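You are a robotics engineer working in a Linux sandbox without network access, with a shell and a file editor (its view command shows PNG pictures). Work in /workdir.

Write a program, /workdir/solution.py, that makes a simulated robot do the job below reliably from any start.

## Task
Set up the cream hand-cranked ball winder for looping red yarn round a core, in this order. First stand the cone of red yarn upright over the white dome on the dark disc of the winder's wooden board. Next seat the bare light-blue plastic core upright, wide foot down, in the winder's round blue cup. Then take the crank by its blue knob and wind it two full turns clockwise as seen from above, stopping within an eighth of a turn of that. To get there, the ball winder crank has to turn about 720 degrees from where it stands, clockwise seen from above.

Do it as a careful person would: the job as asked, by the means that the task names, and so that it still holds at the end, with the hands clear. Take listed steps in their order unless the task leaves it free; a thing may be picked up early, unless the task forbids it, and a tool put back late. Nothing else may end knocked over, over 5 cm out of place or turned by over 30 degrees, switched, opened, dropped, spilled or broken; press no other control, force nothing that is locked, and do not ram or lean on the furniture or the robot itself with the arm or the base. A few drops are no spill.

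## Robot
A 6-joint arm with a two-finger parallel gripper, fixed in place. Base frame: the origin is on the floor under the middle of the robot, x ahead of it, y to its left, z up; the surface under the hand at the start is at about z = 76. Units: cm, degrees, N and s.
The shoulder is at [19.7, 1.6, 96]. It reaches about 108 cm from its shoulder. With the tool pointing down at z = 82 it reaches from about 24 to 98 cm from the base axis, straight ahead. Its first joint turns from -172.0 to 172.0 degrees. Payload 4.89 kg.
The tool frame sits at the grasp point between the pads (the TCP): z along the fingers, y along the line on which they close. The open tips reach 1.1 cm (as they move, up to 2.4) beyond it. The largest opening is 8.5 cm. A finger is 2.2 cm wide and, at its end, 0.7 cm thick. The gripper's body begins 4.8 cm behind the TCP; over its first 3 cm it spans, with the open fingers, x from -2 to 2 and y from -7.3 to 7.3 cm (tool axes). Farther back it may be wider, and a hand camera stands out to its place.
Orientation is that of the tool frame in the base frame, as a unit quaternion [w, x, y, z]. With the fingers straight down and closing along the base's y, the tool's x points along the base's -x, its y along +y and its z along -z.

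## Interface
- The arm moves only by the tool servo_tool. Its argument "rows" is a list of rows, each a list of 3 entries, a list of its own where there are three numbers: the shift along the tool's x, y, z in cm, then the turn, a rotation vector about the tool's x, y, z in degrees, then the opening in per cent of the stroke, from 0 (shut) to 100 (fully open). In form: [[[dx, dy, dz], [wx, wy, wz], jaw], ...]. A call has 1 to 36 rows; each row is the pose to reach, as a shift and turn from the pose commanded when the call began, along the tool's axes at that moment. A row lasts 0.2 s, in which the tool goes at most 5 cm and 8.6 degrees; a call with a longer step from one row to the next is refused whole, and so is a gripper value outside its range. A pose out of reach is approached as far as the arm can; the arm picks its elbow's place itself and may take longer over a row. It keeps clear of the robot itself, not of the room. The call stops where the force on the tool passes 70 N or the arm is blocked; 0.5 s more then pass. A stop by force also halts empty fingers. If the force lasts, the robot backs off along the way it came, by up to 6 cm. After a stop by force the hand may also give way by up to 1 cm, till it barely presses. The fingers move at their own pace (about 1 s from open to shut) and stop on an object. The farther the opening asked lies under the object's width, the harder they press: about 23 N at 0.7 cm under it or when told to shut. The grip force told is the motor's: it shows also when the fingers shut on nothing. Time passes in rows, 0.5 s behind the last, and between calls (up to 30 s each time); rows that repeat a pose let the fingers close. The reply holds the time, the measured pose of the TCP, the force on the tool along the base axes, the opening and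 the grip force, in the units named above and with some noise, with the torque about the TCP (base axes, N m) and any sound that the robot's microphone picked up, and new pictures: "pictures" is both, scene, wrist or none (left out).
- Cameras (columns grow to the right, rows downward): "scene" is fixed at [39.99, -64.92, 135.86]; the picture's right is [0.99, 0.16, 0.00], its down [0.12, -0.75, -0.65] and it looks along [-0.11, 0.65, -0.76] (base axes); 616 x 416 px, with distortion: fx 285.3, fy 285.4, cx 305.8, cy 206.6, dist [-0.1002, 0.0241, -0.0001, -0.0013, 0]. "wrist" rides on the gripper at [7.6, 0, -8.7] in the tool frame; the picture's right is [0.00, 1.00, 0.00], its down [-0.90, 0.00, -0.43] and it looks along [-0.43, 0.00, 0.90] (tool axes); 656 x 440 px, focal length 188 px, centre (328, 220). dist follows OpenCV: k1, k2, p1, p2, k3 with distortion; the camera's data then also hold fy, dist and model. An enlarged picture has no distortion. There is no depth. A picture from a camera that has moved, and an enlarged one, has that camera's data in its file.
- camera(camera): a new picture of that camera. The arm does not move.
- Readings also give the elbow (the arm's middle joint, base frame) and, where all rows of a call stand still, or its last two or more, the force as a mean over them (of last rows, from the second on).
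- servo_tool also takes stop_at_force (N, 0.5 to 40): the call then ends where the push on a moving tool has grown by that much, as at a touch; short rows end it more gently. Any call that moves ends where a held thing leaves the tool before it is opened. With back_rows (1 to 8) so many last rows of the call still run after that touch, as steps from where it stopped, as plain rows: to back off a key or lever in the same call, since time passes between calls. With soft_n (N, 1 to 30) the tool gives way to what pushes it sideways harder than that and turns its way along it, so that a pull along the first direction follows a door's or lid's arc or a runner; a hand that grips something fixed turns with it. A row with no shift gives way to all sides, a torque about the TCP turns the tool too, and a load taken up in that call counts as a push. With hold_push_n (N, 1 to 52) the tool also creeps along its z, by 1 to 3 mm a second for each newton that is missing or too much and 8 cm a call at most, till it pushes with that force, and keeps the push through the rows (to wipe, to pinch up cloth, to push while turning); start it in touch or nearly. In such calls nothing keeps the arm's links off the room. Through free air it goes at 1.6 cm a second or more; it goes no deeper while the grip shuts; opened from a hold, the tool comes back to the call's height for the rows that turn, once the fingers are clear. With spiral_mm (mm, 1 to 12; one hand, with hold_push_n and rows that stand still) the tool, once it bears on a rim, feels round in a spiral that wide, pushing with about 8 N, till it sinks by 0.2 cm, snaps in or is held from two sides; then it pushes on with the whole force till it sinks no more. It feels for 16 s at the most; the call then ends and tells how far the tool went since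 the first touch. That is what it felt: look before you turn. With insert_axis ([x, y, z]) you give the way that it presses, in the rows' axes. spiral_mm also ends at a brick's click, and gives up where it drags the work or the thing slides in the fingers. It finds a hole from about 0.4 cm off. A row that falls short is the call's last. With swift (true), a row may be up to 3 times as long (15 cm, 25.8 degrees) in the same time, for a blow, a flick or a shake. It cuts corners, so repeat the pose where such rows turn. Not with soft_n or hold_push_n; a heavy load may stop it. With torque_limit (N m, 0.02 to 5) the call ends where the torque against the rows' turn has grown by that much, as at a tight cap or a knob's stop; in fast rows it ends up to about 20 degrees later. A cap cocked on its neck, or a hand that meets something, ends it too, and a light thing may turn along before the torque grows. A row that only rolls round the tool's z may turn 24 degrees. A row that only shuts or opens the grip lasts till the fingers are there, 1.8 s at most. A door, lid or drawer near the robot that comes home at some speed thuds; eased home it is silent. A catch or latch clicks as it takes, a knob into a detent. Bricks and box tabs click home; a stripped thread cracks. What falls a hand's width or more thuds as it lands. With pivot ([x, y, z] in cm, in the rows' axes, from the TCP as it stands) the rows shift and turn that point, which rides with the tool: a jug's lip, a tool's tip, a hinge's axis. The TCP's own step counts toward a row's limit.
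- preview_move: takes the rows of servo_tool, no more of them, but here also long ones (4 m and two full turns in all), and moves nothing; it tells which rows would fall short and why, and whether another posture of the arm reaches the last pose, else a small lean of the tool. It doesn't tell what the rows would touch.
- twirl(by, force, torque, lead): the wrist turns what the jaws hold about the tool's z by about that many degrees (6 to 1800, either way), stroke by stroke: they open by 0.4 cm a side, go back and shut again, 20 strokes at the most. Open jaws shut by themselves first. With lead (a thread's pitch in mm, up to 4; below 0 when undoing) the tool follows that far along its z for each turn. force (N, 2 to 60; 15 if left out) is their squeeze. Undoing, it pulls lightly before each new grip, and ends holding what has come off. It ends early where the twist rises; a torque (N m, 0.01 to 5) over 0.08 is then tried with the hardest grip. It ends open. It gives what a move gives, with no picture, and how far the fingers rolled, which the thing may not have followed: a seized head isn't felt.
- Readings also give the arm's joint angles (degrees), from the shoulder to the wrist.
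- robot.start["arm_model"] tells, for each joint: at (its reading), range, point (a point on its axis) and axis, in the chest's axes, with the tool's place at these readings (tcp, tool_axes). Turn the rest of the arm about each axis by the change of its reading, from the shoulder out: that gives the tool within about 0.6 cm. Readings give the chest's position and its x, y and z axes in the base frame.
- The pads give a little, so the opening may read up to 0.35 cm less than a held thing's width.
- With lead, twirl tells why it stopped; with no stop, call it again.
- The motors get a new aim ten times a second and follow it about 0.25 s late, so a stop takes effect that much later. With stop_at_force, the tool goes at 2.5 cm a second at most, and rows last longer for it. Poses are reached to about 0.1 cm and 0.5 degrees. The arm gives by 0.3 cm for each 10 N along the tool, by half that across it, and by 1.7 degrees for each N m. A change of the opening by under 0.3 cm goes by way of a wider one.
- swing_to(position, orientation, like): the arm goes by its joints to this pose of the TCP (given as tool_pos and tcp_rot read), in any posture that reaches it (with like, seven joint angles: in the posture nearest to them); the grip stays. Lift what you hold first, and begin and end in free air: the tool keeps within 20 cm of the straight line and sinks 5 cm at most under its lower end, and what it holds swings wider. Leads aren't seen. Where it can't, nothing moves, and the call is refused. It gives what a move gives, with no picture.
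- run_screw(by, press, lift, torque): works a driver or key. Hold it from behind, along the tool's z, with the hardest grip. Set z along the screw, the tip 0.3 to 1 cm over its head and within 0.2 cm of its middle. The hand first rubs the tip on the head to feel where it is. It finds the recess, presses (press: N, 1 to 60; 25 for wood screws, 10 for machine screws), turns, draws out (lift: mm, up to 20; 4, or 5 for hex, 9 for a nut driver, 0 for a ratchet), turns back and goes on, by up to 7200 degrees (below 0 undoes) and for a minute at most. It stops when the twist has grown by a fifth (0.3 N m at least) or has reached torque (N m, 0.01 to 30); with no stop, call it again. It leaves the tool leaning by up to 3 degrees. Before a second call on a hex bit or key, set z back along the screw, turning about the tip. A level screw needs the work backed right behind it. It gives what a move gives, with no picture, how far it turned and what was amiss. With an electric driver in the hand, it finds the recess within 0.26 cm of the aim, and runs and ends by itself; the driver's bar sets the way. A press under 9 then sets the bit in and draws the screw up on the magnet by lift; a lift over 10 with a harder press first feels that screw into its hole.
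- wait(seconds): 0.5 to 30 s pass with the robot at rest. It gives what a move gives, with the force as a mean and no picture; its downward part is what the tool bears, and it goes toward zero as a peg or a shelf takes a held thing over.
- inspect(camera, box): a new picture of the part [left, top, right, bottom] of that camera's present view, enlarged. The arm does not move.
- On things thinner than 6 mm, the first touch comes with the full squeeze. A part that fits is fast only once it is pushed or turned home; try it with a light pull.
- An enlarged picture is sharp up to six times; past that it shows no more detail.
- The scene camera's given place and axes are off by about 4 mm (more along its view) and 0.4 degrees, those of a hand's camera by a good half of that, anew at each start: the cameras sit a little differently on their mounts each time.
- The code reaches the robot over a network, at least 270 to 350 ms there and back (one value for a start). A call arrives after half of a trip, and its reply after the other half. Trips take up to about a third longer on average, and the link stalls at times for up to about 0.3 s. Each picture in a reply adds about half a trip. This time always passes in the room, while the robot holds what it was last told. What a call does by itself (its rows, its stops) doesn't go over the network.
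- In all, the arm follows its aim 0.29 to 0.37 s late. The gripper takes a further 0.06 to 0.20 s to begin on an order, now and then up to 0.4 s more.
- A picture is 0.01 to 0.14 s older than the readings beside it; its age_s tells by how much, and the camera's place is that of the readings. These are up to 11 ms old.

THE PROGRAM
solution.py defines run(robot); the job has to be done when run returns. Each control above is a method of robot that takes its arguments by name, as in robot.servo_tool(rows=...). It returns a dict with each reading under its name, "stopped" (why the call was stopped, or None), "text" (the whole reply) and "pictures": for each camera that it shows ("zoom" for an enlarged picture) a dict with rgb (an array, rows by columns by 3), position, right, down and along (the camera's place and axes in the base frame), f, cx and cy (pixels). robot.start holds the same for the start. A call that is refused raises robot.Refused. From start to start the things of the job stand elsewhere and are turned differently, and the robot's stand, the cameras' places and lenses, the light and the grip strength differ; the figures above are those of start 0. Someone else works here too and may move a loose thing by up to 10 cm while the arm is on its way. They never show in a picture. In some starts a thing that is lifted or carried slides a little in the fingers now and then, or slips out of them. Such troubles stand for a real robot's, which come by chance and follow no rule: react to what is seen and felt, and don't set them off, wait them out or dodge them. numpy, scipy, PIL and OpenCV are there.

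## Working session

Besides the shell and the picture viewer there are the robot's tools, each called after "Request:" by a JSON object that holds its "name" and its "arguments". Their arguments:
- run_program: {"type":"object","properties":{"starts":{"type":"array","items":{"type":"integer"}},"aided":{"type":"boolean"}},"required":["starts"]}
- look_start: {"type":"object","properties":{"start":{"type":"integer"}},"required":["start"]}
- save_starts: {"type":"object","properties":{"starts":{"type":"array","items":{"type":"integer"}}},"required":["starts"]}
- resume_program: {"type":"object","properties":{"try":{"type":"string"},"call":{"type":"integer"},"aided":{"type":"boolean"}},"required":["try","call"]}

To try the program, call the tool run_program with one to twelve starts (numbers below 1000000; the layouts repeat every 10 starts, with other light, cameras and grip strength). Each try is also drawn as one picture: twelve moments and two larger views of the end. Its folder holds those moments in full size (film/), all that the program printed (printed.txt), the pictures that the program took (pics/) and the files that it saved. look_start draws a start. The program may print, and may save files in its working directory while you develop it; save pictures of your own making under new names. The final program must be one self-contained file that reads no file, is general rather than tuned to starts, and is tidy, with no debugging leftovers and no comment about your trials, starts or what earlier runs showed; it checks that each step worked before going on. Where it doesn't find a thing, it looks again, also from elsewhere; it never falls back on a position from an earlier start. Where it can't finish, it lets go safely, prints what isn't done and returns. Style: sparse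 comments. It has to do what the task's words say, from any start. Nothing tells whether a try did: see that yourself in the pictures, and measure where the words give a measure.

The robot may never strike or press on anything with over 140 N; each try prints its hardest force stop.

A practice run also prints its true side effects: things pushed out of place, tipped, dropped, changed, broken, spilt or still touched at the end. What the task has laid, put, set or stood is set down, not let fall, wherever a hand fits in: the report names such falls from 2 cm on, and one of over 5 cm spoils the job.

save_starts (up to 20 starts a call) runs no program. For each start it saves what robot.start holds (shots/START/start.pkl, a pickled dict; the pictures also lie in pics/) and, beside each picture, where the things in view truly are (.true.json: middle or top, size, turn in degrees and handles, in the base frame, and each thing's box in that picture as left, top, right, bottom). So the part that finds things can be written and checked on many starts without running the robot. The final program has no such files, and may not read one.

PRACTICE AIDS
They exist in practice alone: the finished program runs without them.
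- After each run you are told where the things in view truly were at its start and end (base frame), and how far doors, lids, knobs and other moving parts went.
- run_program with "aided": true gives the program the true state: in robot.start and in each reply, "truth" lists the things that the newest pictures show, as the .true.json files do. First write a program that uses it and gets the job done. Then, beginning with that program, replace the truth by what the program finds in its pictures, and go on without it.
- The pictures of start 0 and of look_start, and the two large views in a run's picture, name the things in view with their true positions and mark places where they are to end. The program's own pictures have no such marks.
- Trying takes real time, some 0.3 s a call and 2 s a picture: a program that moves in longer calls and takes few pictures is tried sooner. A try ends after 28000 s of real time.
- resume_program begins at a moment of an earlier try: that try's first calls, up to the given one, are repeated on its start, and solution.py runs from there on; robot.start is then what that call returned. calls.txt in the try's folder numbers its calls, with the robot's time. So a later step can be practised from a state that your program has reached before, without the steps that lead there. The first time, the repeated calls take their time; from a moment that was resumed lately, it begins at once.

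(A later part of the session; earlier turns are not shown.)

View /tmp/a.png

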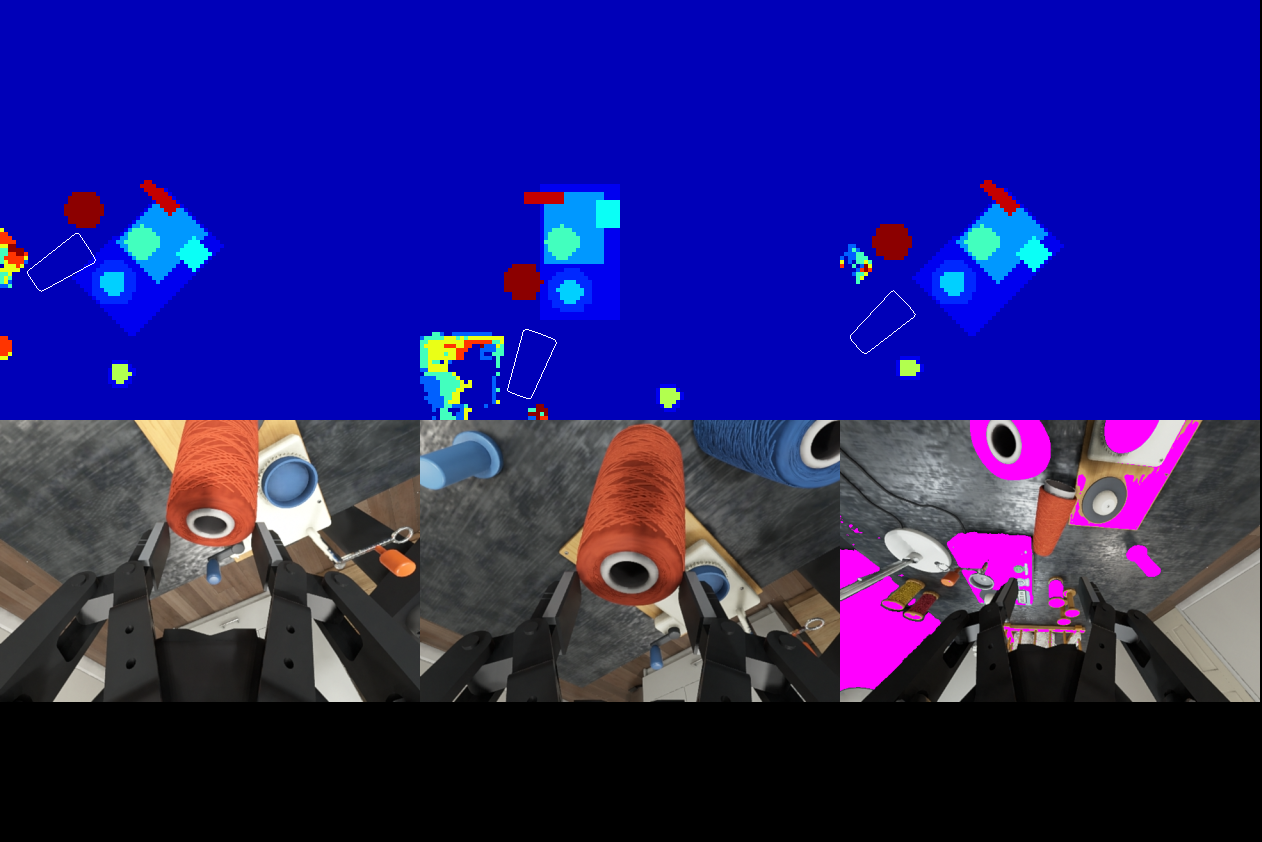

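```bash
cd /workdir; ls; ls dev runs; wc -l dev/main.py; sed -n 1,420p dev/main.py
```

```text
dev
pics
runs
shots
solution.py
start0
dev:
base.py
base2.py
cal1.py
cal2.py
cal3.py
drop.py
ed.py
exp1.py
fake.py
geo.py
main.py
mont.py
replay.py
sum.py
t1.py
t10.py
t11.py
t2.py
t3.py
t4.py
t5.py
t6.py
t7.py
t8.py
t9.py
truth.py
vis0.py
wrap.py

runs:
002_start0
003_start0
004_start0
004_start1
004_start13
004_start14
004_start15
004_start8
005_start7
007_start7
008_start7
009_start1
009_start13
009_start15
009_start8
010_start0
011_start20
011_start21
011_start22
011_start23
011_start24
011_start25
011_start26
011_start27
011_start28
011_start29
012_start30
012_start31
012_start32
012_start33
012_start34
012_start35
012_start36
012_start37
1172 dev/main.py
"""Sets up the ball winder: red cone over the dome, core into the cup, two turns of the crank.

Lengths are in cm and angles in degrees. Things are found by fitting their outlines to colour borders.
"""
from typing import NamedTuple

import cv2
import numpy as np
from scipy import ndimage
from scipy.spatial.transform import Rotation

UP = np.array([0.0, 0.0, 1.0])
TABLE = 76.0
WINDING = 720.0
HOVER = 9.0
MARGIN = 2.5


class Failure(Exception):
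    """The step cannot be finished."""


class Setback(Failure):
    """The step can be begun again."""


class Slip(Setback):
    def __init__(self, body):
        super().__init__(f'the {body.shape.name} slipped out')
        self.body = body


# ---------------------------------------------------------------- geometry

def norm(v):
    return np.linalg.norm(v, axis=-1)


def dot(a, b):
    return (a * b).sum(-1)


def unit(v):
    return v / np.maximum(norm(v), 1e-9)[..., None]


def heading(angle):
    a = np.radians(angle)
    return np.stack([np.cos(a), np.sin(a), np.zeros_like(a)], -1)


def wrap(angle):
    return (angle + 180) % 360 - 180


def turn(axis, angle):
    vectors = np.multiply.outer(np.asarray(angle, float), axis)
    matrices = Rotation.from_rotvec(vectors.reshape(-1, 3), degrees=True).as_matrix()
    return matrices.reshape(vectors.shape + (3,))


def corners(xs, ys, zs):
    return np.stack(np.meshgrid(xs, ys, zs), -1).reshape(-1, 3).astype(float)


def pointing_down(azimuth, lean=0.0):
    """Tool axes with the camera towards the azimuth and the fingers leaning that way."""
    return turn(UP, azimuth) @ turn([0, -1, 0], lean) @ np.diag([1.0, -1.0, -1.0])


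class Pose:
    """One pose of the tool, or an array of them."""

    def __init__(self, p, R):
        shape = np.broadcast_shapes(np.shape(p)[:-1], np.shape(R)[:-2])
        self.p = np.broadcast_to(p, shape + (3,))
        self.R = np.broadcast_to(R, shape + (3, 3))
        self.z = self.R[..., 2]
        self.back = unit(UP - self.z)

    def __getitem__(self, index):
        return Pose(self.p[index], self.R[index])

    def shifted(self, shift):
        return Pose(self.p + shift, self.R)

    def backed(self, rise):
        return self.shifted(self.back * (rise / self.back[..., 2])[..., None])

    def place(self, points):
        return self.p[..., None, :] + points @ np.swapaxes(self.R, -1, -2)


# ---------------------------------------------------------------- the things

class Shape(NamedTuple):
    """A round thing; its coloured parts are convex and given as (height, radius) rings."""
    name: str
    colour: str
    length: float
    parts: tuple
    grip: float = 0.0
    width: float = 0.0
    jaw: float = 100.0


YARN = (((1.3, 4.05), (1.75, 4.29), (16.8, 3.1), (17.2, 2.7)),)
RED_CONE = Shape('red cone', 'red', 17.4, YARN, grip=14.0, width=6.5)
BLUE_CONE = Shape('blue cone', 'blue', 17.4, YARN, grip=14.0, width=6.5)
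CORE = Shape('core', 'blue', 9.5, (((0.1, 2.88), (1.02, 2.88)), ((0.9, 1.91), (9.21, 1.6), (9.5, 1.31))),
             grip=7.3, width=3.4, jaw=75.0)
CUP_DEPTH = 1.5
CUP = Shape('cup', 'blue', 1.84, (((0.0, 3.57), (1.84, 3.57)),))
DISC = Shape('disc', 'dark', 0.6, (((0.0, 5.15), (0.6, 5.15)),))
DOME = Shape('dome', 'cream', 2.9, (((0.0, 2.6), (2.9, 1.45)),))
KNOB = Shape('knob', 'blue', 3.1, (((0.0, 1.07), (2.82, 1.15), (3.1, 1.03)),), grip=2.9, width=2.3, jaw=60.0)
CIRCLE = heading(np.arange(48) * 7.5)[:, :2]


class Body(NamedTuple):
    shape: Shape
    foot: np.ndarray
    axis: np.ndarray = UP

    @property
    def centre(self):
        return self.foot + self.axis * self.shape.length / 2

    @property
    def tilt(self):
        return np.degrees(np.arccos(np.clip(self.axis[2], -1, 1)))

    @property
    def bottom(self):
        return np.vstack(self.outline())[:, 2].min() - self.shape.parts[0][0][0] * self.axis[2]

    def outline(self, grow=0.0):
        first = unit(np.cross(self.axis, [0.3, 0.8, 0.52]))
        ring = CIRCLE @ [first, np.cross(self.axis, first)]
        ends = (-grow, grow) if grow else (0.0,)
        return [np.vstack([self.foot + (h + end) * self.axis + (r + grow) * ring for h, r in part for end in ends])
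                for part in self.shape.parts]

    def moved(self, shift, rotation=np.eye(3), pivot=0.0):
        return Body(self.shape, rotation @ (self.foot - pivot) + pivot + shift, rotation @ self.axis)

    def in_tool(self, pose):
        return self.moved(-pose.p, pose.R.T, pose.p)

    def in_room(self, pose):
        return self.moved(pose.p, pose.R)

    def distance(self, other):
        return max(norm(self.foot - other.foot), norm(self.centre - other.centre))


class Winder(NamedTuple):
    """Its origin is on the table under the cup, with x along the board towards the disc."""
    origin: np.ndarray
    yaw: float
    crank: float = 0.0

    def at(self, *points):
        return self.origin + np.array(points, float).squeeze() @ turn(UP, self.yaw).T

    def knob_foot(self, crank):
        return self.at((-7.2, 11.5, 6.15)) + 5.0 * heading(crank)

    @property
    def knob(self):
        return Body(KNOB, self.knob_foot(self.crank))

    @property
    def cup(self):
        return Body(CUP, self.at((0, 0, 5.04)))

    @property
    def disc(self):
        return Body(DISC, self.at((12.23, 2.02, 1.2)))

    @property
    def cone_seat(self):
        return self.at((12.23, 2.02, 1.8))

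    @property
    def core_seat(self):
        return self.at((0, 0, 5.4))

    def solids(self):
        board = corners((-13.6, 18.6), (-5.3, 14.4), (0, 1.2))
        case = corners((-12.4, 4.6), (-4.2, 9.8), (0, 4.0))
        hub = corners((-10.0, -4.2), (9.0, 14.0), (0, 5.5))
        guide = corners((-12.5, -9.9), (-9.3, 0.2), (4.0, 15.7))
        round_parts = self.cup, self.disc, Body(DOME, self.cone_seat)
        return [self.at(*box) for box in (board, case, hub, guide)] + [b.outline()[0] for b in round_parts]


# Spots on and beside the winder, by the colour that they show.
WINDER_SPOTS = (
    ('blue', corners((-1.8, 0, 1.8), (-1.8, 0, 1.8), (6.0,))),
    ('cream', np.vstack([corners((-9, -6), (-2, 2, 5, 8), (4.0,)), corners((-3, 0, 3), (7.5,), (4.0,))])),
    ('cream', corners((11.5, 13.0), (1.3, 2.8), (3.8,))),
    ('dark', np.c_[4.1 * CIRCLE[::4] + (12.23, 2.02), np.full(12, 1.8)]),
    ('wood', np.vstack([corners((8, 11, 14, 17), (9.5, 13), (1.2,)), corners((17.5,), (-4, 7), (1.2,))])),
    ('dark', np.vstack([corners((21,), (-3, 2, 7, 12), (0,)), corners((2, 7, 12, 17), (17,), (0,))])),
)


# ---------------------------------------------------------------- seeing

def grown(mask, pixels):
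    return cv2.dilate(mask.view(np.uint8), np.ones((2 * pixels + 1,) * 2)).view(bool)


def despeckled(mask):
    return cv2.morphologyEx(mask.view(np.uint8), cv2.MORPH_OPEN, np.ones((3, 3))).view(bool)


def adjoining(patches, mask):
    """Those of the patches that border on the mask along a good part of their rim."""
    labels, count = ndimage.label(patches)
    rims = ndimage.maximum_filter(labels, 5)[~patches]
    share = np.bincount(rims, mask[~patches], count + 1) / np.maximum(np.bincount(rims, minlength=count + 1), 1)
    return patches & (share > 0.25)[labels]


def balanced(rgb):
    """The picture smoothed and freed of its colour cast, going by its grey parts."""
    image = cv2.GaussianBlur(rgb.astype(np.float32), (0, 0), 0.8)
    pixels = image[::4, ::4].reshape(-1, 3)
    level = pixels.mean(1)
    grey = (np.ptp(pixels, axis=1) < 0.2 * level) & (level > 50) & (level < 190)
    return image / np.median(pixels[grey] / level[grey, None], 0) if grey.sum() > 300 else image


class Shot:
    """A picture with its camera. `mount` corrects the camera's given place and axes."""

    def __init__(self, picture, mount=np.zeros(6), blind=()):
        self.origin = np.array(picture['position'], float)
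        self.axes = np.array([picture[key] for key in ('right', 'down', 'along')], float)
        self.focal = picture['f']
        self.centre = np.array([picture['cx'], picture['cy']]) - 0.5
        self.radial = picture.get('dist', (0, 0))[:2]
        self.mount = mount
        self.size = picture['rgb'].shape[:2]
        r, g, b = cv2.split(balanced(picture['rgb']))
        total = r + g + b + 15
        low, high = np.minimum(np.minimum(r, g), b), np.maximum(np.maximum(r, g), b)
        dark = r < 0.7 * ndimage.maximum_filter(cv2.GaussianBlur(r, (0, 0), 2), int(0.3 * self.focal))
        bluish = b - g > 0.25 * (b - r)
        blue = bluish & (b - r > 0.09 * total)
        # Blue plastic looks pale where it faces the light.
        pale = ~blue & (b > 140) & (b - r > np.where(picture['rgb'][..., 2] > 240, 0.02, 0.04) * total)
        blue |= adjoining(despeckled(pale), blue)
        self.contrast = {'red': r - g, 'blue': b - r, 'dark': -r}
        self.mask = {
            'red': r - g > 0.22 * total,
            'blue': blue,
            'dark': dark,
            'wood': ~dark & (g > 130) & (r - b > 0.04 * total),
            'cream': ~dark & (low > 140) & (high - low < 0.07 * total),
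            'vivid': (b - r > 0.055 * total) | (r - b > 0.08 * total) & (g > 165),
        }
        self.faint = {'red': r - g > 0.14 * total, 'blue': bluish & (b - r > 0.045 * total)}
        self.blind = self.cover(blind)
        self.borders, self.regions = {}, {}

    def project(self, points, mount=None):
        mount = self.mount if mount is None else mount
        q = (points - self.origin) @ self.axes.T
        q = q + mount[:3] + np.cross(np.radians(mount[3:]), q)
        flat = q[..., :2] / np.maximum(q[..., 2:], 0.2)
        r2 = np.minimum(dot(flat, flat), 3)[..., None]
        return flat * (1 + self.radial[0] * r2 + self.radial[1] * r2 ** 2) * self.focal + self.centre

    def scale(self, point):
        return self.focal / max((point - self.origin) @ self.axes[2], 2.0)

    def sample(self, image, points, blind=None):
        """The image's values at the points, and which of the points are in view."""
        pixels = np.rint(self.project(points)).astype(int)
        inside = np.clip(pixels, 0, np.array(self.size[::-1]) - 1)
        index = inside[..., 1], inside[..., 0]
        return image[index], (pixels == inside).all(-1) & ~(self.blind if blind is None else blind)[index]

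    def hulls(self, parts):
        return [cv2.convexHull(np.rint(self.project(part) * 8).astype(np.int32)) for part in parts]

    def cover(self, parts):
        image = np.zeros(self.size, np.uint8)
        for hull in self.hulls(parts):
            cv2.fillConvexPoly(image, hull, 1, shift=3)
        return image.view(bool)

    def region(self, colour):
        """The colour's mask without specks and holes."""
        if colour not in self.regions:
            mask = despeckled(self.mask[colour])
            self.regions[colour] = mask if colour == 'dark' else ndimage.binary_fill_holes(mask)
        return self.regions[colour]

    def hidden(self, others):
        """Where the fingers or the other things may be in the way."""
        hidden = self.blind.copy()
        for other in others:
            hidden |= self.cover(other.outline(0.3)) & grown(self.region(other.shape.colour), 2)
        return hidden

    def border(self, colour):
        """Points on the colour's border, to a fraction of a pixel, with their outward normals."""
        if colour not in self.borders:
            mask = self.region(colour).astype(np.uint8)
            contours = cv2.findContours(mask, cv2.RETR_LIST, cv2.CHAIN_APPROX_NONE)[0]
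            points = np.vstack([np.zeros((0, 2), int)] + [contour[::2, 0] for contour in contours])
            points = points[((points > 3) & (points < np.array(self.size[::-1]) - 4)).all(1)]
            slope = np.dstack(np.gradient(cv2.GaussianBlur(mask.astype(np.float32), (0, 0), 2))[::-1])
            normals = -unit(slope[points[:, 1], points[:, 0]])
            steps = np.arange(-4, 4.01, 0.5)
            probes = points[:, None] + normals[:, None] * steps[:, None]
            values = ndimage.map_coordinates(self.contrast[colour], probes.T[::-1], order=1, mode='nearest')
            weight = np.maximum(-np.gradient(values, axis=0), 0) ** 3 + 1e-9
            self.borders[colour] = points + normals * (steps @ weight / weight.sum(0))[:, None], normals
        return self.borders[colour]


class Sight:
    """The border near one body in one shot, to be matched with the body's outline."""

    def __init__(self, shot, body, hidden):
        points, normals = shot.border(body.shape.colour)
        usable = shot.cover(body.outline(3.5)) & ~grown(hidden, 2)
        keep = usable[tuple(np.clip(np.rint(points).astype(int)[:, ::-1], 0, np.array(shot.size) - 1).T)]
        stride = 1 + keep.sum() // 250
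        self.shot, self.points, self.normals = shot, points[keep][::stride], normals[keep][::stride]
        self.scale = shot.scale(body.centre)

    def match(self, parts):
        """For the points that face as the outline does: their distance outside it, its normal and its edge."""
        best, first = None, 0
        for part in parts:
            i = cv2.convexHull(part.astype(np.float32), returnPoints=False)[:, 0]
            j = np.roll(i, -1)
            edge = part[j] - part[i]
            normal = unit(edge[:, ::-1] * (1, -1))
            outside = np.where(norm(edge) > 1e-3, self.points @ normal.T - dot(part[i], normal), -1e9)
            k = outside.argmax(1)
            along = np.clip(dot(self.points - part[i[k]], edge[k]) / (dot(edge[k], edge[k]) + 1e-9), 0, 1)
            rows = np.c_[outside.max(1), normal[k], i[k] + first, j[k] + first, along]
            best = rows if best is None else np.where(rows[:, :1] < best[:, :1], rows, best)
            first += len(part)
        return best[dot(best[:, 1:3], self.normals) > 0.75]

    def support(self, body):
        """How many of the points lie on the body's outline."""
        outside = self.match([self.shot.project(part) for part in body.outline()])[:, 0]
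        return np.exp(-(outside / (1 + 0.05 * self.scale)) ** 2).sum()


def adjust(spread, sights, draw):
    """Robust least squares for the changes, of the expected spread, that lay outlines on borders.

    draw(changes) gives the projected parts for each sight.
    """
    spread = np.array(spread, float)
    x = np.zeros(len(spread))
    for gate in np.maximum(1.75 * spread[:3].max() * 0.77 ** np.arange(11), 0.3):
        normal, gradient = np.diag(spread ** -2), -x / spread ** 2
        nudged = [draw(x + step) for step in 1e-3 * np.eye(len(x))]
        for n, (sight, parts) in enumerate(zip(sights, draw(x))):
            rows = sight.match(parts)
            reach = max(gate * sight.scale, 2.0)
            rows = rows[abs(rows[:, 0]) < reach]
            i, j, along = rows[:, 3].astype(int), rows[:, 4].astype(int), rows[:, 5:]
            motion = 1e3 * (np.array([np.vstack(other[n]) for other in nudged]) - np.vstack(parts))
            slope = dot(motion[:, i] * (1 - along) + motion[:, j] * along, rows[:, 1:3])
            weight = (1 - (rows[:, 0] / reach) ** 2) ** 2 * 40 / max(len(rows), 40) / (0.5 + 0.06 * sight.scale) ** 2
            normal += (slope * weight) @ slope.T
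            gradient += (slope * weight) @ rows[:, 0]
        x += np.linalg.solve(normal, gradient)
    return x


class Evidence:
    """Some shots, less what the fingers and the other known things hide in them."""

    def __init__(self, shots, others=(), enough=0.3):
        self.views = [(shot, shot.hidden(others)) for shot in shots]
        self.enough = enough

    def score(self, body):
        """How well the body's outline covers its colour, from 0 to 1; less where not enough of it shows."""
        inner, outer = body.outline(), body.outline(1.0)
        hits = union = seen = 1e-6
        for shot, hidden in self.views:
            area = max(cv2.contourArea(cv2.convexHull(np.vstack(shot.hulls(inner)))) / 64, 1)
            inside, colour = shot.cover(inner) & ~hidden, shot.region(body.shape.colour)
            hits += np.count_nonzero(inside & (colour | shot.faint[body.shape.colour])) / area
            union += np.count_nonzero(inside | shot.cover(outer) & colour & ~hidden) / area
            seen += np.count_nonzero(inside) / area
        return hits / union * min(1, seen / self.enough)

    def refine(self, body, spread, basis=np.eye(3), pivot=None):
        """The body shifted along and turned about the basis to fit; spread is in cm and degrees."""
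        pivot = body.centre if pivot is None else pivot
        sights = [Sight(shot, body, hidden) for shot, hidden in self.views]
        sights = [sight for sight in sights if len(sight.points) > 5]

        def posed(x):
            return body.moved(basis @ x[:3], turn(basis @ x[3:], 1), pivot)

        def draw(x):
            parts = posed(x).outline()
            return [[sight.shot.project(part) for part in parts] for sight in sights]

        return posed(adjust(spread, sights, draw))

    def best(self, bodies, least=0.72):
        scores = [self.score(body) + 0.03 * (body.tilt < 5) for body in bodies]
        return bodies[np.argmax(scores)] if scores and max(scores) > least else None
```

```bash
cd /workdir; sed -n 420,800p dev/main.py
```

```text
        return bodies[np.argmax(scores)] if scores and max(scores) > least else None

    def votes(self, colour, points):
        """Counts, over the views and the last axis of the points, of those that show the colour and those in view."""
        hits = seen = 0
        for shot, hidden in self.views:
            value, visible = shot.sample(shot.region(colour), points(shot) if callable(points) else points, hidden)
            hits, seen = hits + (value & visible).sum(-1), seen + visible.sum(-1)
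        return hits, seen

    def candidates(self, models, shifts, count):
        """The likeliest of the models at any of the shifts, no two alike."""
        shape, rated = models[0].shape, []
        hits, seen = self.votes(shape.colour, (models[0].centre + shifts)[:, None])
        shifts = shifts[(hits > 0) & (hits >= seen - 1)]
        beside = np.array([[-1], [1]]) * (shape.width / 2 + 1.5)
        for model in models:
            inner = np.vstack([part[::8] for part in model.outline()]) * 0.8 + model.centre * 0.2
            waist = (model.centre + shifts)[:, None]
            hits, seen = self.votes(shape.colour, inner + shifts[:, None])
            spill, around = self.votes(
                shape.colour, lambda shot: waist + beside * unit(np.cross(model.axis, waist - shot.origin)))
            rating = hits / (seen + 0.3 * len(inner)) - 0.5 * spill / np.maximum(around, 1)
            rated += [(rating[k], model.moved(shifts[k])) for k in np.flatnonzero(rating > 0.3)]
        chosen = []
        for _, body in sorted(rated, key=lambda pair: -pair[0]):
            if len(chosen) < count and all(body.distance(other) > 0.35 * shape.length for other in chosen):
                chosen.append(body)
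        return chosen

    def locate(self, shape, centre):
        """The thing wherever it stands or lies round the centre, which is on the table; or None."""
        grid = np.arange(-66, 66, 1.2)
        shifts = corners(grid, grid, (0, 2.2, 4.5))
        shifts = centre + shifts[(shifts[:, 2] == 0) | (norm(shifts) < 24)]
        wide, narrow = shape.parts[0][1], shape.parts[-1][-2]
        slope = (wide[1] - narrow[1]) / (narrow[0] - wide[0])
        lying = [Body(shape, -axis * shape.length / 2, axis)
                 for axis in unit(heading(np.arange(0, 360, 20)) - UP * slope)]
        lying = [body.moved(-body.bottom * UP) for body in lying]
        trials = self.candidates([Body(shape, np.zeros(3))], shifts, 5) + self.candidates(lying, shifts, 8)
        trials = [self.refine(body, (2, 2, 1, 10, 10, 10)) for body in trials]
        found = self.best([body for body in trials if -1 < body.bottom - centre[2] < 9])
        if found and found.tilt < 5 and abs(found.foot[2] - centre[2]) < 0.6:
            return self.refine(Body(shape, np.append(found.foot[:2], centre[2])), (1, 1, 1e-3, 1e-3, 1e-3, 1e-3))
        return found

    def track(self, body):
        """The body, looked for at its place and nearby at the same level and tilt; or None."""
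        grid = np.arange(-15, 15, 1.0)
        spread = (2, 2, 1e-3, 1e-3, 1e-3, 1e-3) if body.tilt < 0.5 else (2, 2, 0.1, 1, 1, 10)
        trials = [body] + self.candidates([body], corners(grid, grid, (0,)), 3)
        return self.best([self.refine(trial, spread) for trial in trials])


def spot_winder(shots):
    """The winder to about a centimetre, or None."""
    cups = corners(np.arange(-20, 125, 1.25), np.arange(-110, 110, 1.25), (TABLE + 6,))
    cups = cups[np.any([np.logical_and(*shot.sample(shot.mask['blue'], cups)) for shot in shots], 0)]
    if not len(cups):
        return None
    origins, yaws = cups - 6 * UP, np.arange(0, 360, 5.0)
    scores = 0
    for colour, spots in WINDER_SPOTS:
        points = origins[:, None, None] + spots @ np.swapaxes(turn(UP, yaws), 1, 2)
        samples = [shot.sample(shot.mask[colour], points) for shot in shots]
        hits = sum((value & seen).sum(-1) for value, seen in samples)
        scores = scores + hits / np.maximum(sum(seen.sum(-1) for _, seen in samples), len(spots))
    i, j = np.unravel_index(scores.argmax(), scores.shape)
    return Winder(origins[i], yaws[j]) if scores[i, j] > 0.7 * len(WINDER_SPOTS) else None


def spot_crank(winder, evidence):
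    """The crank's angle, or None."""
    angles = np.arange(0, 360, 8.0)
    rough = angles[np.argmax([evidence.score(winder._replace(crank=angle).knob) for angle in angles])]
    knob = evidence.refine(winder._replace(crank=rough).knob, (1, 1, 0.05, 0.1, 0.1, 0.1))
    arm = knob.foot - winder.knob_foot(rough) + 5.0 * heading(rough)
    return np.degrees(np.arctan2(arm[1], arm[0])) if evidence.score(knob) > 0.45 else None


def fit_winder(winder, shots, shapes):
    """The winder's exact pose and the hand camera's mounting error, from shots of differing poses."""
    def marks(model):
        return [body for body in (model.cup, model.disc, model.knob) if body.shape in shapes]

    pairs = [(k, Sight(shot, body, shot.blind)) for shot in shots for k, body in enumerate(marks(winder))]
    pairs = [(k, sight) for k, sight in pairs if len(sight.points) > 5]

    def posed(x):
        return Winder(winder.origin + x[:3], winder.yaw + x[3], winder.crank + x[4])

    def draw(x):
        outlines = [body.outline()[0] for body in marks(posed(x))]
        return [[sight.shot.project(outlines[k], x[5:])] for k, sight in pairs]

    x = adjust((2, 2, 1, 5, 10) + (0.25,) * 6, [sight for _, sight in pairs], draw)
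    return posed(x), x[5:]


# ---------------------------------------------------------------- moving

def finger_boxes(gap):
    """What the gripper fills of the hand camera's view, in the tool frame."""
    y = gap / 2
    boxes = (corners((-1.4, 1.4), (y - 0.25, y + 1.7), (-2.5, 2.5 - 0.013 * gap ** 2)),
             corners((-2.1, 2.1), (y + 0.3, y + 3.5), (-7, -2.2)),
             corners((-2.4, 2.4), (0, 5.5), (-9, -5.4)))
    return [box * (1, side, 1) for box in boxes for side in (1, -1)]


def hand_balls(gap):
    """Rows of (x, y, z, radius) in the tool frame."""
    y = gap / 2
    finger = np.array([(0, y + 0.4, 1.0, 1.1), (0, y + 1.1, -1.5, 1.5), (0, min(y + 2, 5.3), -5.5, 2.1)])
    rest = [(0, 0, -10, 4.2), (0, 0, -16, 4.5), (8.3, 0, -9.7, 2.2), (-4.5, 0, -9.5, 2.0)]
    return np.vstack([finger, finger * (1, -1, 1, 1), rest])


class Linkage:
    """The arm's build: which poses it reaches, and where its links are then."""
    UPPER_ARM, FOREARM, SIDE_OFFSET, WRIST, TOOL = 42.5, 39.2, 13.4, 10.0, 24.2
    ROLL_LIMIT = 167.0

    def __init__(self, start):
        self.shoulder = np.array(start['chest position']) + start['arm_model']['point'][0]

    def axes(self, p, z):
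        """The direction of the elbow's axis and of the middle wrist joint's."""
        out = p - self.TOOL * z - self.shoulder
        offset = np.arcsin(np.minimum(self.SIDE_OFFSET / norm(out[..., :2]), 1))
        side = heading(np.degrees(np.arctan2(out[..., 1], out[..., 0]) - offset) + 90)
        return side, unit(np.cross(z, side))

    def roll(self, pose):
        middle = self.axes(pose.p, pose.z)[1]
        return np.degrees(np.arctan2(dot(pose.R[..., 1], middle), -dot(pose.R[..., 0], middle)))

    def blend(self, start, end, p, share):
        """Poses at p that are turned by a share of the way from start to end, never past the wrist's stop."""
        z = unit(start.z + share[..., None] * (end.z - start.z))
        roll = np.radians(self.roll(start) + share * (self.roll(end) - self.roll(start)))[..., None]
        middle = self.axes(p, z)[1]
        x = np.sin(roll) * np.cross(middle, z) - np.cos(roll) * middle
        return Pose(p, np.stack(np.broadcast_arrays(x, np.cross(z, x), z), -1))

    def line(self, start, end, count):
        share = np.arange(1, count + 1) / count
        start, end = (Pose(pose.p[..., None, :], pose.R[..., None, :, :]) for pose in (start, end))
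        return self.blend(start, end, start.p + share[:, None] * (end.p - start.p), share)

    def links(self, pose):
        """Whether the poses are within reach, and the centres and radii of balls along the links."""
        side, middle = self.axes(pose.p, pose.z)
        last = pose.p - self.TOOL * pose.z
        second = last - self.WRIST * middle
        first = second - self.SIDE_OFFSET * side
        span = norm(first - self.shoulder)[..., None]
        along = (first - self.shoulder) / span
        part = (self.UPPER_ARM ** 2 - self.FOREARM ** 2 + span ** 2) / (2 * span)
        bend = np.sqrt(np.maximum(self.UPPER_ARM ** 2 - part ** 2, 0))
        elbow = self.shoulder + part * along + bend * np.cross(along, side)
        centres = [last, second, (first + second) / 2, elbow + self.SIDE_OFFSET * side]
        centres += [first + share * (elbow - first) for share in np.linspace(0, 1, 6)]
        reached = ((abs(span[..., 0] - 53) < 27.7) & (dot(along[..., :2], side[..., 1::-1] * (1, -1)) > 0.3)
                   & (abs(dot(pose.z, side)) < 0.85) & (abs(self.roll(pose)) < self.ROLL_LIMIT))
        return reached, np.stack(centres, -2), np.full(len(centres), 6.0)


class Space:
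    """The distance to the nearest obstacle, from known solids and from colourful clutter seen in the views."""
    SIZE, HEIGHT = 140, 32

    def __init__(self, linkage, centre, solids, ignored, views):
        self.linkage, self.corner = linkage, centre - (self.SIZE / 2, self.SIZE / 2, 0)
        heights = self.clutter(solids + ignored, views)
        for solid in solids:
            stamp = np.zeros(heights.shape, np.uint8)
            hull = cv2.convexHull(np.rint((solid - self.corner)[:, 1::-1] * 8).astype(np.int32))
            cv2.fillConvexPoly(stamp, hull, 1, shift=3)
            heights = np.maximum(heights, stamp * (solid[:, 2].max() - centre[2] + 0.5))
        self.distance = ndimage.distance_transform_edt(np.arange(self.HEIGHT) > heights[..., None])

    def clutter(self, solids, views):
        cells = self.corner + np.moveaxis(np.mgrid[:self.SIZE, :self.SIZE, 2:15:3], 0, -1)
        colourful, plain = np.zeros((2,) + cells.shape[:-1], int)
        for shot in views:
            vivid = grown(ndimage.binary_opening(shot.mask['vivid']), 2)
            value, seen = shot.sample(vivid, cells, grown(shot.cover(solids) | shot.blind, 4))
            colourful += seen & value
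            plain += seen & ~value
        return 3.5 * np.cumprod((colourful >= 2) & (plain == 0), -1).sum(-1)

    def room(self, points):
        return ndimage.map_coordinates(self.distance, np.moveaxis(points - self.corner, -1, 0), order=1, mode='nearest')

    def crowding(self, pose, balls, margin=MARGIN):
        """How far arm and hand come within the margin of anything; infinite where out of reach."""
        reached, centres, radii = self.linkage.links(pose)
        room = self.room(np.concatenate([centres, pose.place(balls[:, :3])], -2)) - np.append(radii, balls[:, 3])
        return np.where(reached, (np.maximum(margin - room, 0) ** 2 + 20 * np.maximum(-room, 0) ** 2).sum(-1), np.inf)

    def route(self, start, end, balls, cruise=0.0):
        """Key poses of a short, clear way that is no higher than it has to be."""
        levels = min(start.p[2], end.p[2]) + np.arange(0, 30, 2.0)[:, None, None]
        share = np.linspace(0.1, 0.9, 5)[:, None]
        first, last = (pose.backed(np.maximum(levels - pose.p[2], 0)) for pose in (start, end))
        aside = np.arange(-20, 21, 4.0)[:, None] * unit(np.cross(UP, end.p - start.p))
        via = self.linkage.blend(start, end, first.p + share[..., None] * (last.p - first.p) + aside, share)
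        keys = [Pose(np.broadcast_to(key.p, via.p.shape), key.R) for key in (start, first, via, last, end)]
        cost = 3 * abs(levels - max(levels.min(), cruise)) + 0.05 * norm(aside)
        for a, b in zip(keys, keys[1:]):
            length = norm(b.p - a.p)
            cost = cost + length + (length + 1) * self.crowding(self.linkage.line(a, b, 8), balls).mean(-1)
        best = np.unravel_index(cost.argmin(), cost.shape)
        if not np.isfinite(cost[best]):
            raise Setback('there is no way within reach')
        return [key[best] for key in keys[1:]]


class Arm:
    def __init__(self, robot):
        self.robot, self.reading = robot, robot.start
        self.linkage = Linkage(robot.start)
        self.aim = self.pose
        self.jaw = 100.0
        self.mount = np.zeros(6)
        self.camera = (robot.start['pictures']['wrist']['position'] - self.pose.p) @ self.pose.R
        self.held = None

    @property
    def pose(self):
        rotation = Rotation.from_quat(np.roll(self.reading['tcp_rot'], -1))
        return Pose(np.array(self.reading['tool_pos']), rotation.as_matrix())

    @property
    def gap(self):
        return self.reading['finger_gap']

    @property
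    def balls(self):
        """The hand and its load as rows of (x, y, z, radius) in the tool frame."""
        load = [*np.vstack(self.held.outline())[::6], self.held.foot] if self.held else []
        return np.vstack([hand_balls(self.gap), *(np.append(point, 0) for point in load)])

    def rows(self, start, poses):
        turns = Rotation.from_matrix(start.R.T @ poses.R).as_rotvec(degrees=True)
        return [[a.tolist(), b.tolist(), self.jaw] for a, b in zip((poses.p - start.p) @ start.R, turns)]

    def send(self, rows, **options):
        """True if the rows ran to their end, False after a touch that was asked for."""
        self.reading = self.robot.servo_tool(rows=rows, **options)
        stopped = self.reading['stopped'] or ('out of reach' if 'out of reach' in self.reading['text'] else None)
        if stopped:
            self.aim = self.pose
        if self.held and ('left the tool' in (stopped or '') or self.gap < 0.6 * self.held.shape.width):
            body, self.held = self.held.in_room(self.pose), None
            raise Slip(body)
        if stopped and 'as was asked' not in stopped:
            raise Setback(stopped)
        return not stopped

    def follow(self, poses, **options):
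        for first in range(0, len(poses.p), 36):
            part = poses[first:first + 36]
            rows, self.aim = self.rows(self.aim, part), part[-1]
            if not self.send(rows, **options):
                return False
        return True

    def glide(self, *keys, step=2.5, **options):
        legs = []
        for a, b in zip((self.aim,) + keys, keys):
            probe = self.linkage.line(a, b, 20).R
            swing = 20 * np.degrees(Rotation.from_matrix(np.swapaxes(probe[:-1], 1, 2) @ probe[1:]).magnitude().max())
            legs.append(self.linkage.line(a, b, 1 + int(max(norm(b.p - a.p) / step, swing / 7.0))))
        return self.follow(Pose(np.vstack([leg.p for leg in legs]), np.vstack([leg.R for leg in legs])), **options)

    def settle(self):
        """Takes out what the tool is off its aim."""
        for _ in range(2):
            shift, twist, jaw = self.rows(self.pose, self.aim[None])[0]
            if norm(shift) < 0.08 and norm(twist) < 0.7:
                break
            if norm(shift) > 3 or norm(twist) > 8:
                self.aim = self.pose
                raise Setback('the arm is off its aim')
            self.send([[shift, twist if norm(twist) > 0.7 else [0, 0, 0], jaw]] * 2)

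    def set_jaw(self, jaw):
        if jaw > 0:
            self.held = None
        if jaw != self.jaw:
            self.jaw = jaw
            self.send([[[0, 0, 0], [0, 0, 0], jaw]] * 2)

    def take(self, body):
        """Notes the body as held; the pads centre it between them."""
        held = body.in_tool(self.pose)
        self.held = Body(body.shape, held.foot * (1, 0, 1), unit(held.axis * (1, 0, 1)))

    def shot(self, picture):
        return Shot(picture, self.mount, [self.pose.place(box) for box in finger_boxes(self.gap)])

    def look(self):
        self.send([[[0, 0, 0], [0, 0, 0], self.jaw]], pictures='wrist')
        return self.shot(self.reading['pictures']['wrist'])

    def close_up(self, wide, parts):
        """The parts enlarged, or the wide shot where they are at its edge."""
        pixels = wide.project(np.vstack(parts))
        low, high = np.maximum(pixels.min(0) - 10, 0), np.minimum(pixels.max(0) + 10, wide.size[::-1])
        if (high - low).min() < 25:
            return wide
        return self.shot(self.robot.inspect(camera='wrist', box=[*low.tolist(), *high.tolist()])['pictures']['zoom'])


# ---------------------------------------------------------------- the job

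def holds(body):
    """Tool poses that close across the body, by pitch and by the turn about its axis."""
    side = unit(np.cross(body.axis, UP)) if body.tilt > 1e-3 else np.array([0.0, 1.0, 0.0])
    base = np.column_stack([np.cross(body.axis, side), side, -body.axis])
    pitches = np.array([0] + [sign * pitch for pitch in (8, 16, 24, 34, 45, 56, 68, 80) for sign in (1, -1)])
    R = base @ turn(UP, np.arange(0, 360, 15)) @ turn([0, 1, 0], pitches)[:, None]
    pose = Pose(body.foot + body.shape.grip * body.axis, R)
    tips = pose.p[..., 2] + 2.3 * R[..., 2, 2] - 1.1 * abs(R[..., 2, 0])
    return pose.shifted(np.maximum(body.bottom + 0.4 - tips, 0)[..., None] * UP)


def settings(held, seat):
    """Tool poses that stand the held body upright on the seat."""
    level = np.cross(held.axis, [0.0, 0.0, -1.0])
    tilt = np.degrees(np.arctan2(norm(level), -held.axis[2]))
    R = pointing_down(np.arange(0, 360, 15)) @ turn(unit(level), tilt)
    return Pose(seat - R @ held.foot, R)


class Job:
    def __init__(self, robot):
        self.robot, self.arm = robot, Arm(robot)
        self.winder = None
        self.bodies = {}
        self.views = []
        self.fresh = []
        self.first_crank = None
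        self.seated = set()

    # ------------------------------------------------------------ looking

    def others(self, shape):
        bodies = self.winder.cup, self.winder.knob, *self.bodies.values()
        return [body for body in bodies if body.shape != shape]

    def space(self, target=None):
        """The room to move in; the target is not counted as an obstacle."""
        solids = self.winder.solids() + [part for body in self.others(target and target.shape) for part in body.outline()]
        ignored = target.outline(0.5) if target else []
        return Space(self.arm.linkage, self.winder.origin, solids, ignored, self.views[-5:])

    def look(self):
        shot = self.arm.look()
        self.views.append(shot)
        self.fresh.append(shot)
        return shot

    def travel(self, end, space):
        arm = self.arm
        arm.glide(*space.route(arm.aim, end, arm.balls, self.winder.origin[2] + 22))

    def look_at(self, target, distance=32.0):
        """Looks at the target from a side that the fresh shots have not seen."""
        arm, space = self.arm, self.space()
        R = pointing_down(np.arange(0, 360, 20), np.array([[-30], [-15], [10]])).reshape(-1, 3, 3)
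        sight = R @ unit(np.array([-0.15, 0.0, 1.0]))
        poses = Pose(target - distance * sight - R @ arm.camera, R)
        novelty = np.min([norm(sight - unit(target - shot.origin)) + 0.4 * norm(R[..., 1] - shot.axes[0])
                          for shot in self.fresh] or [norm(sight + UP)], 0)
        blocked = space.room(target - sight[:, None] * np.arange(9, 25)[:, None]).min(1) < 3
        stray = np.maximum(norm((poses.p - 24 * poses.z - self.winder.origin)[:, :2]) - 25, 0)
        cost = (space.crowding(poses, hand_balls(8.5), 5.0) - 40 * novelty + 15 * blocked + stray
```

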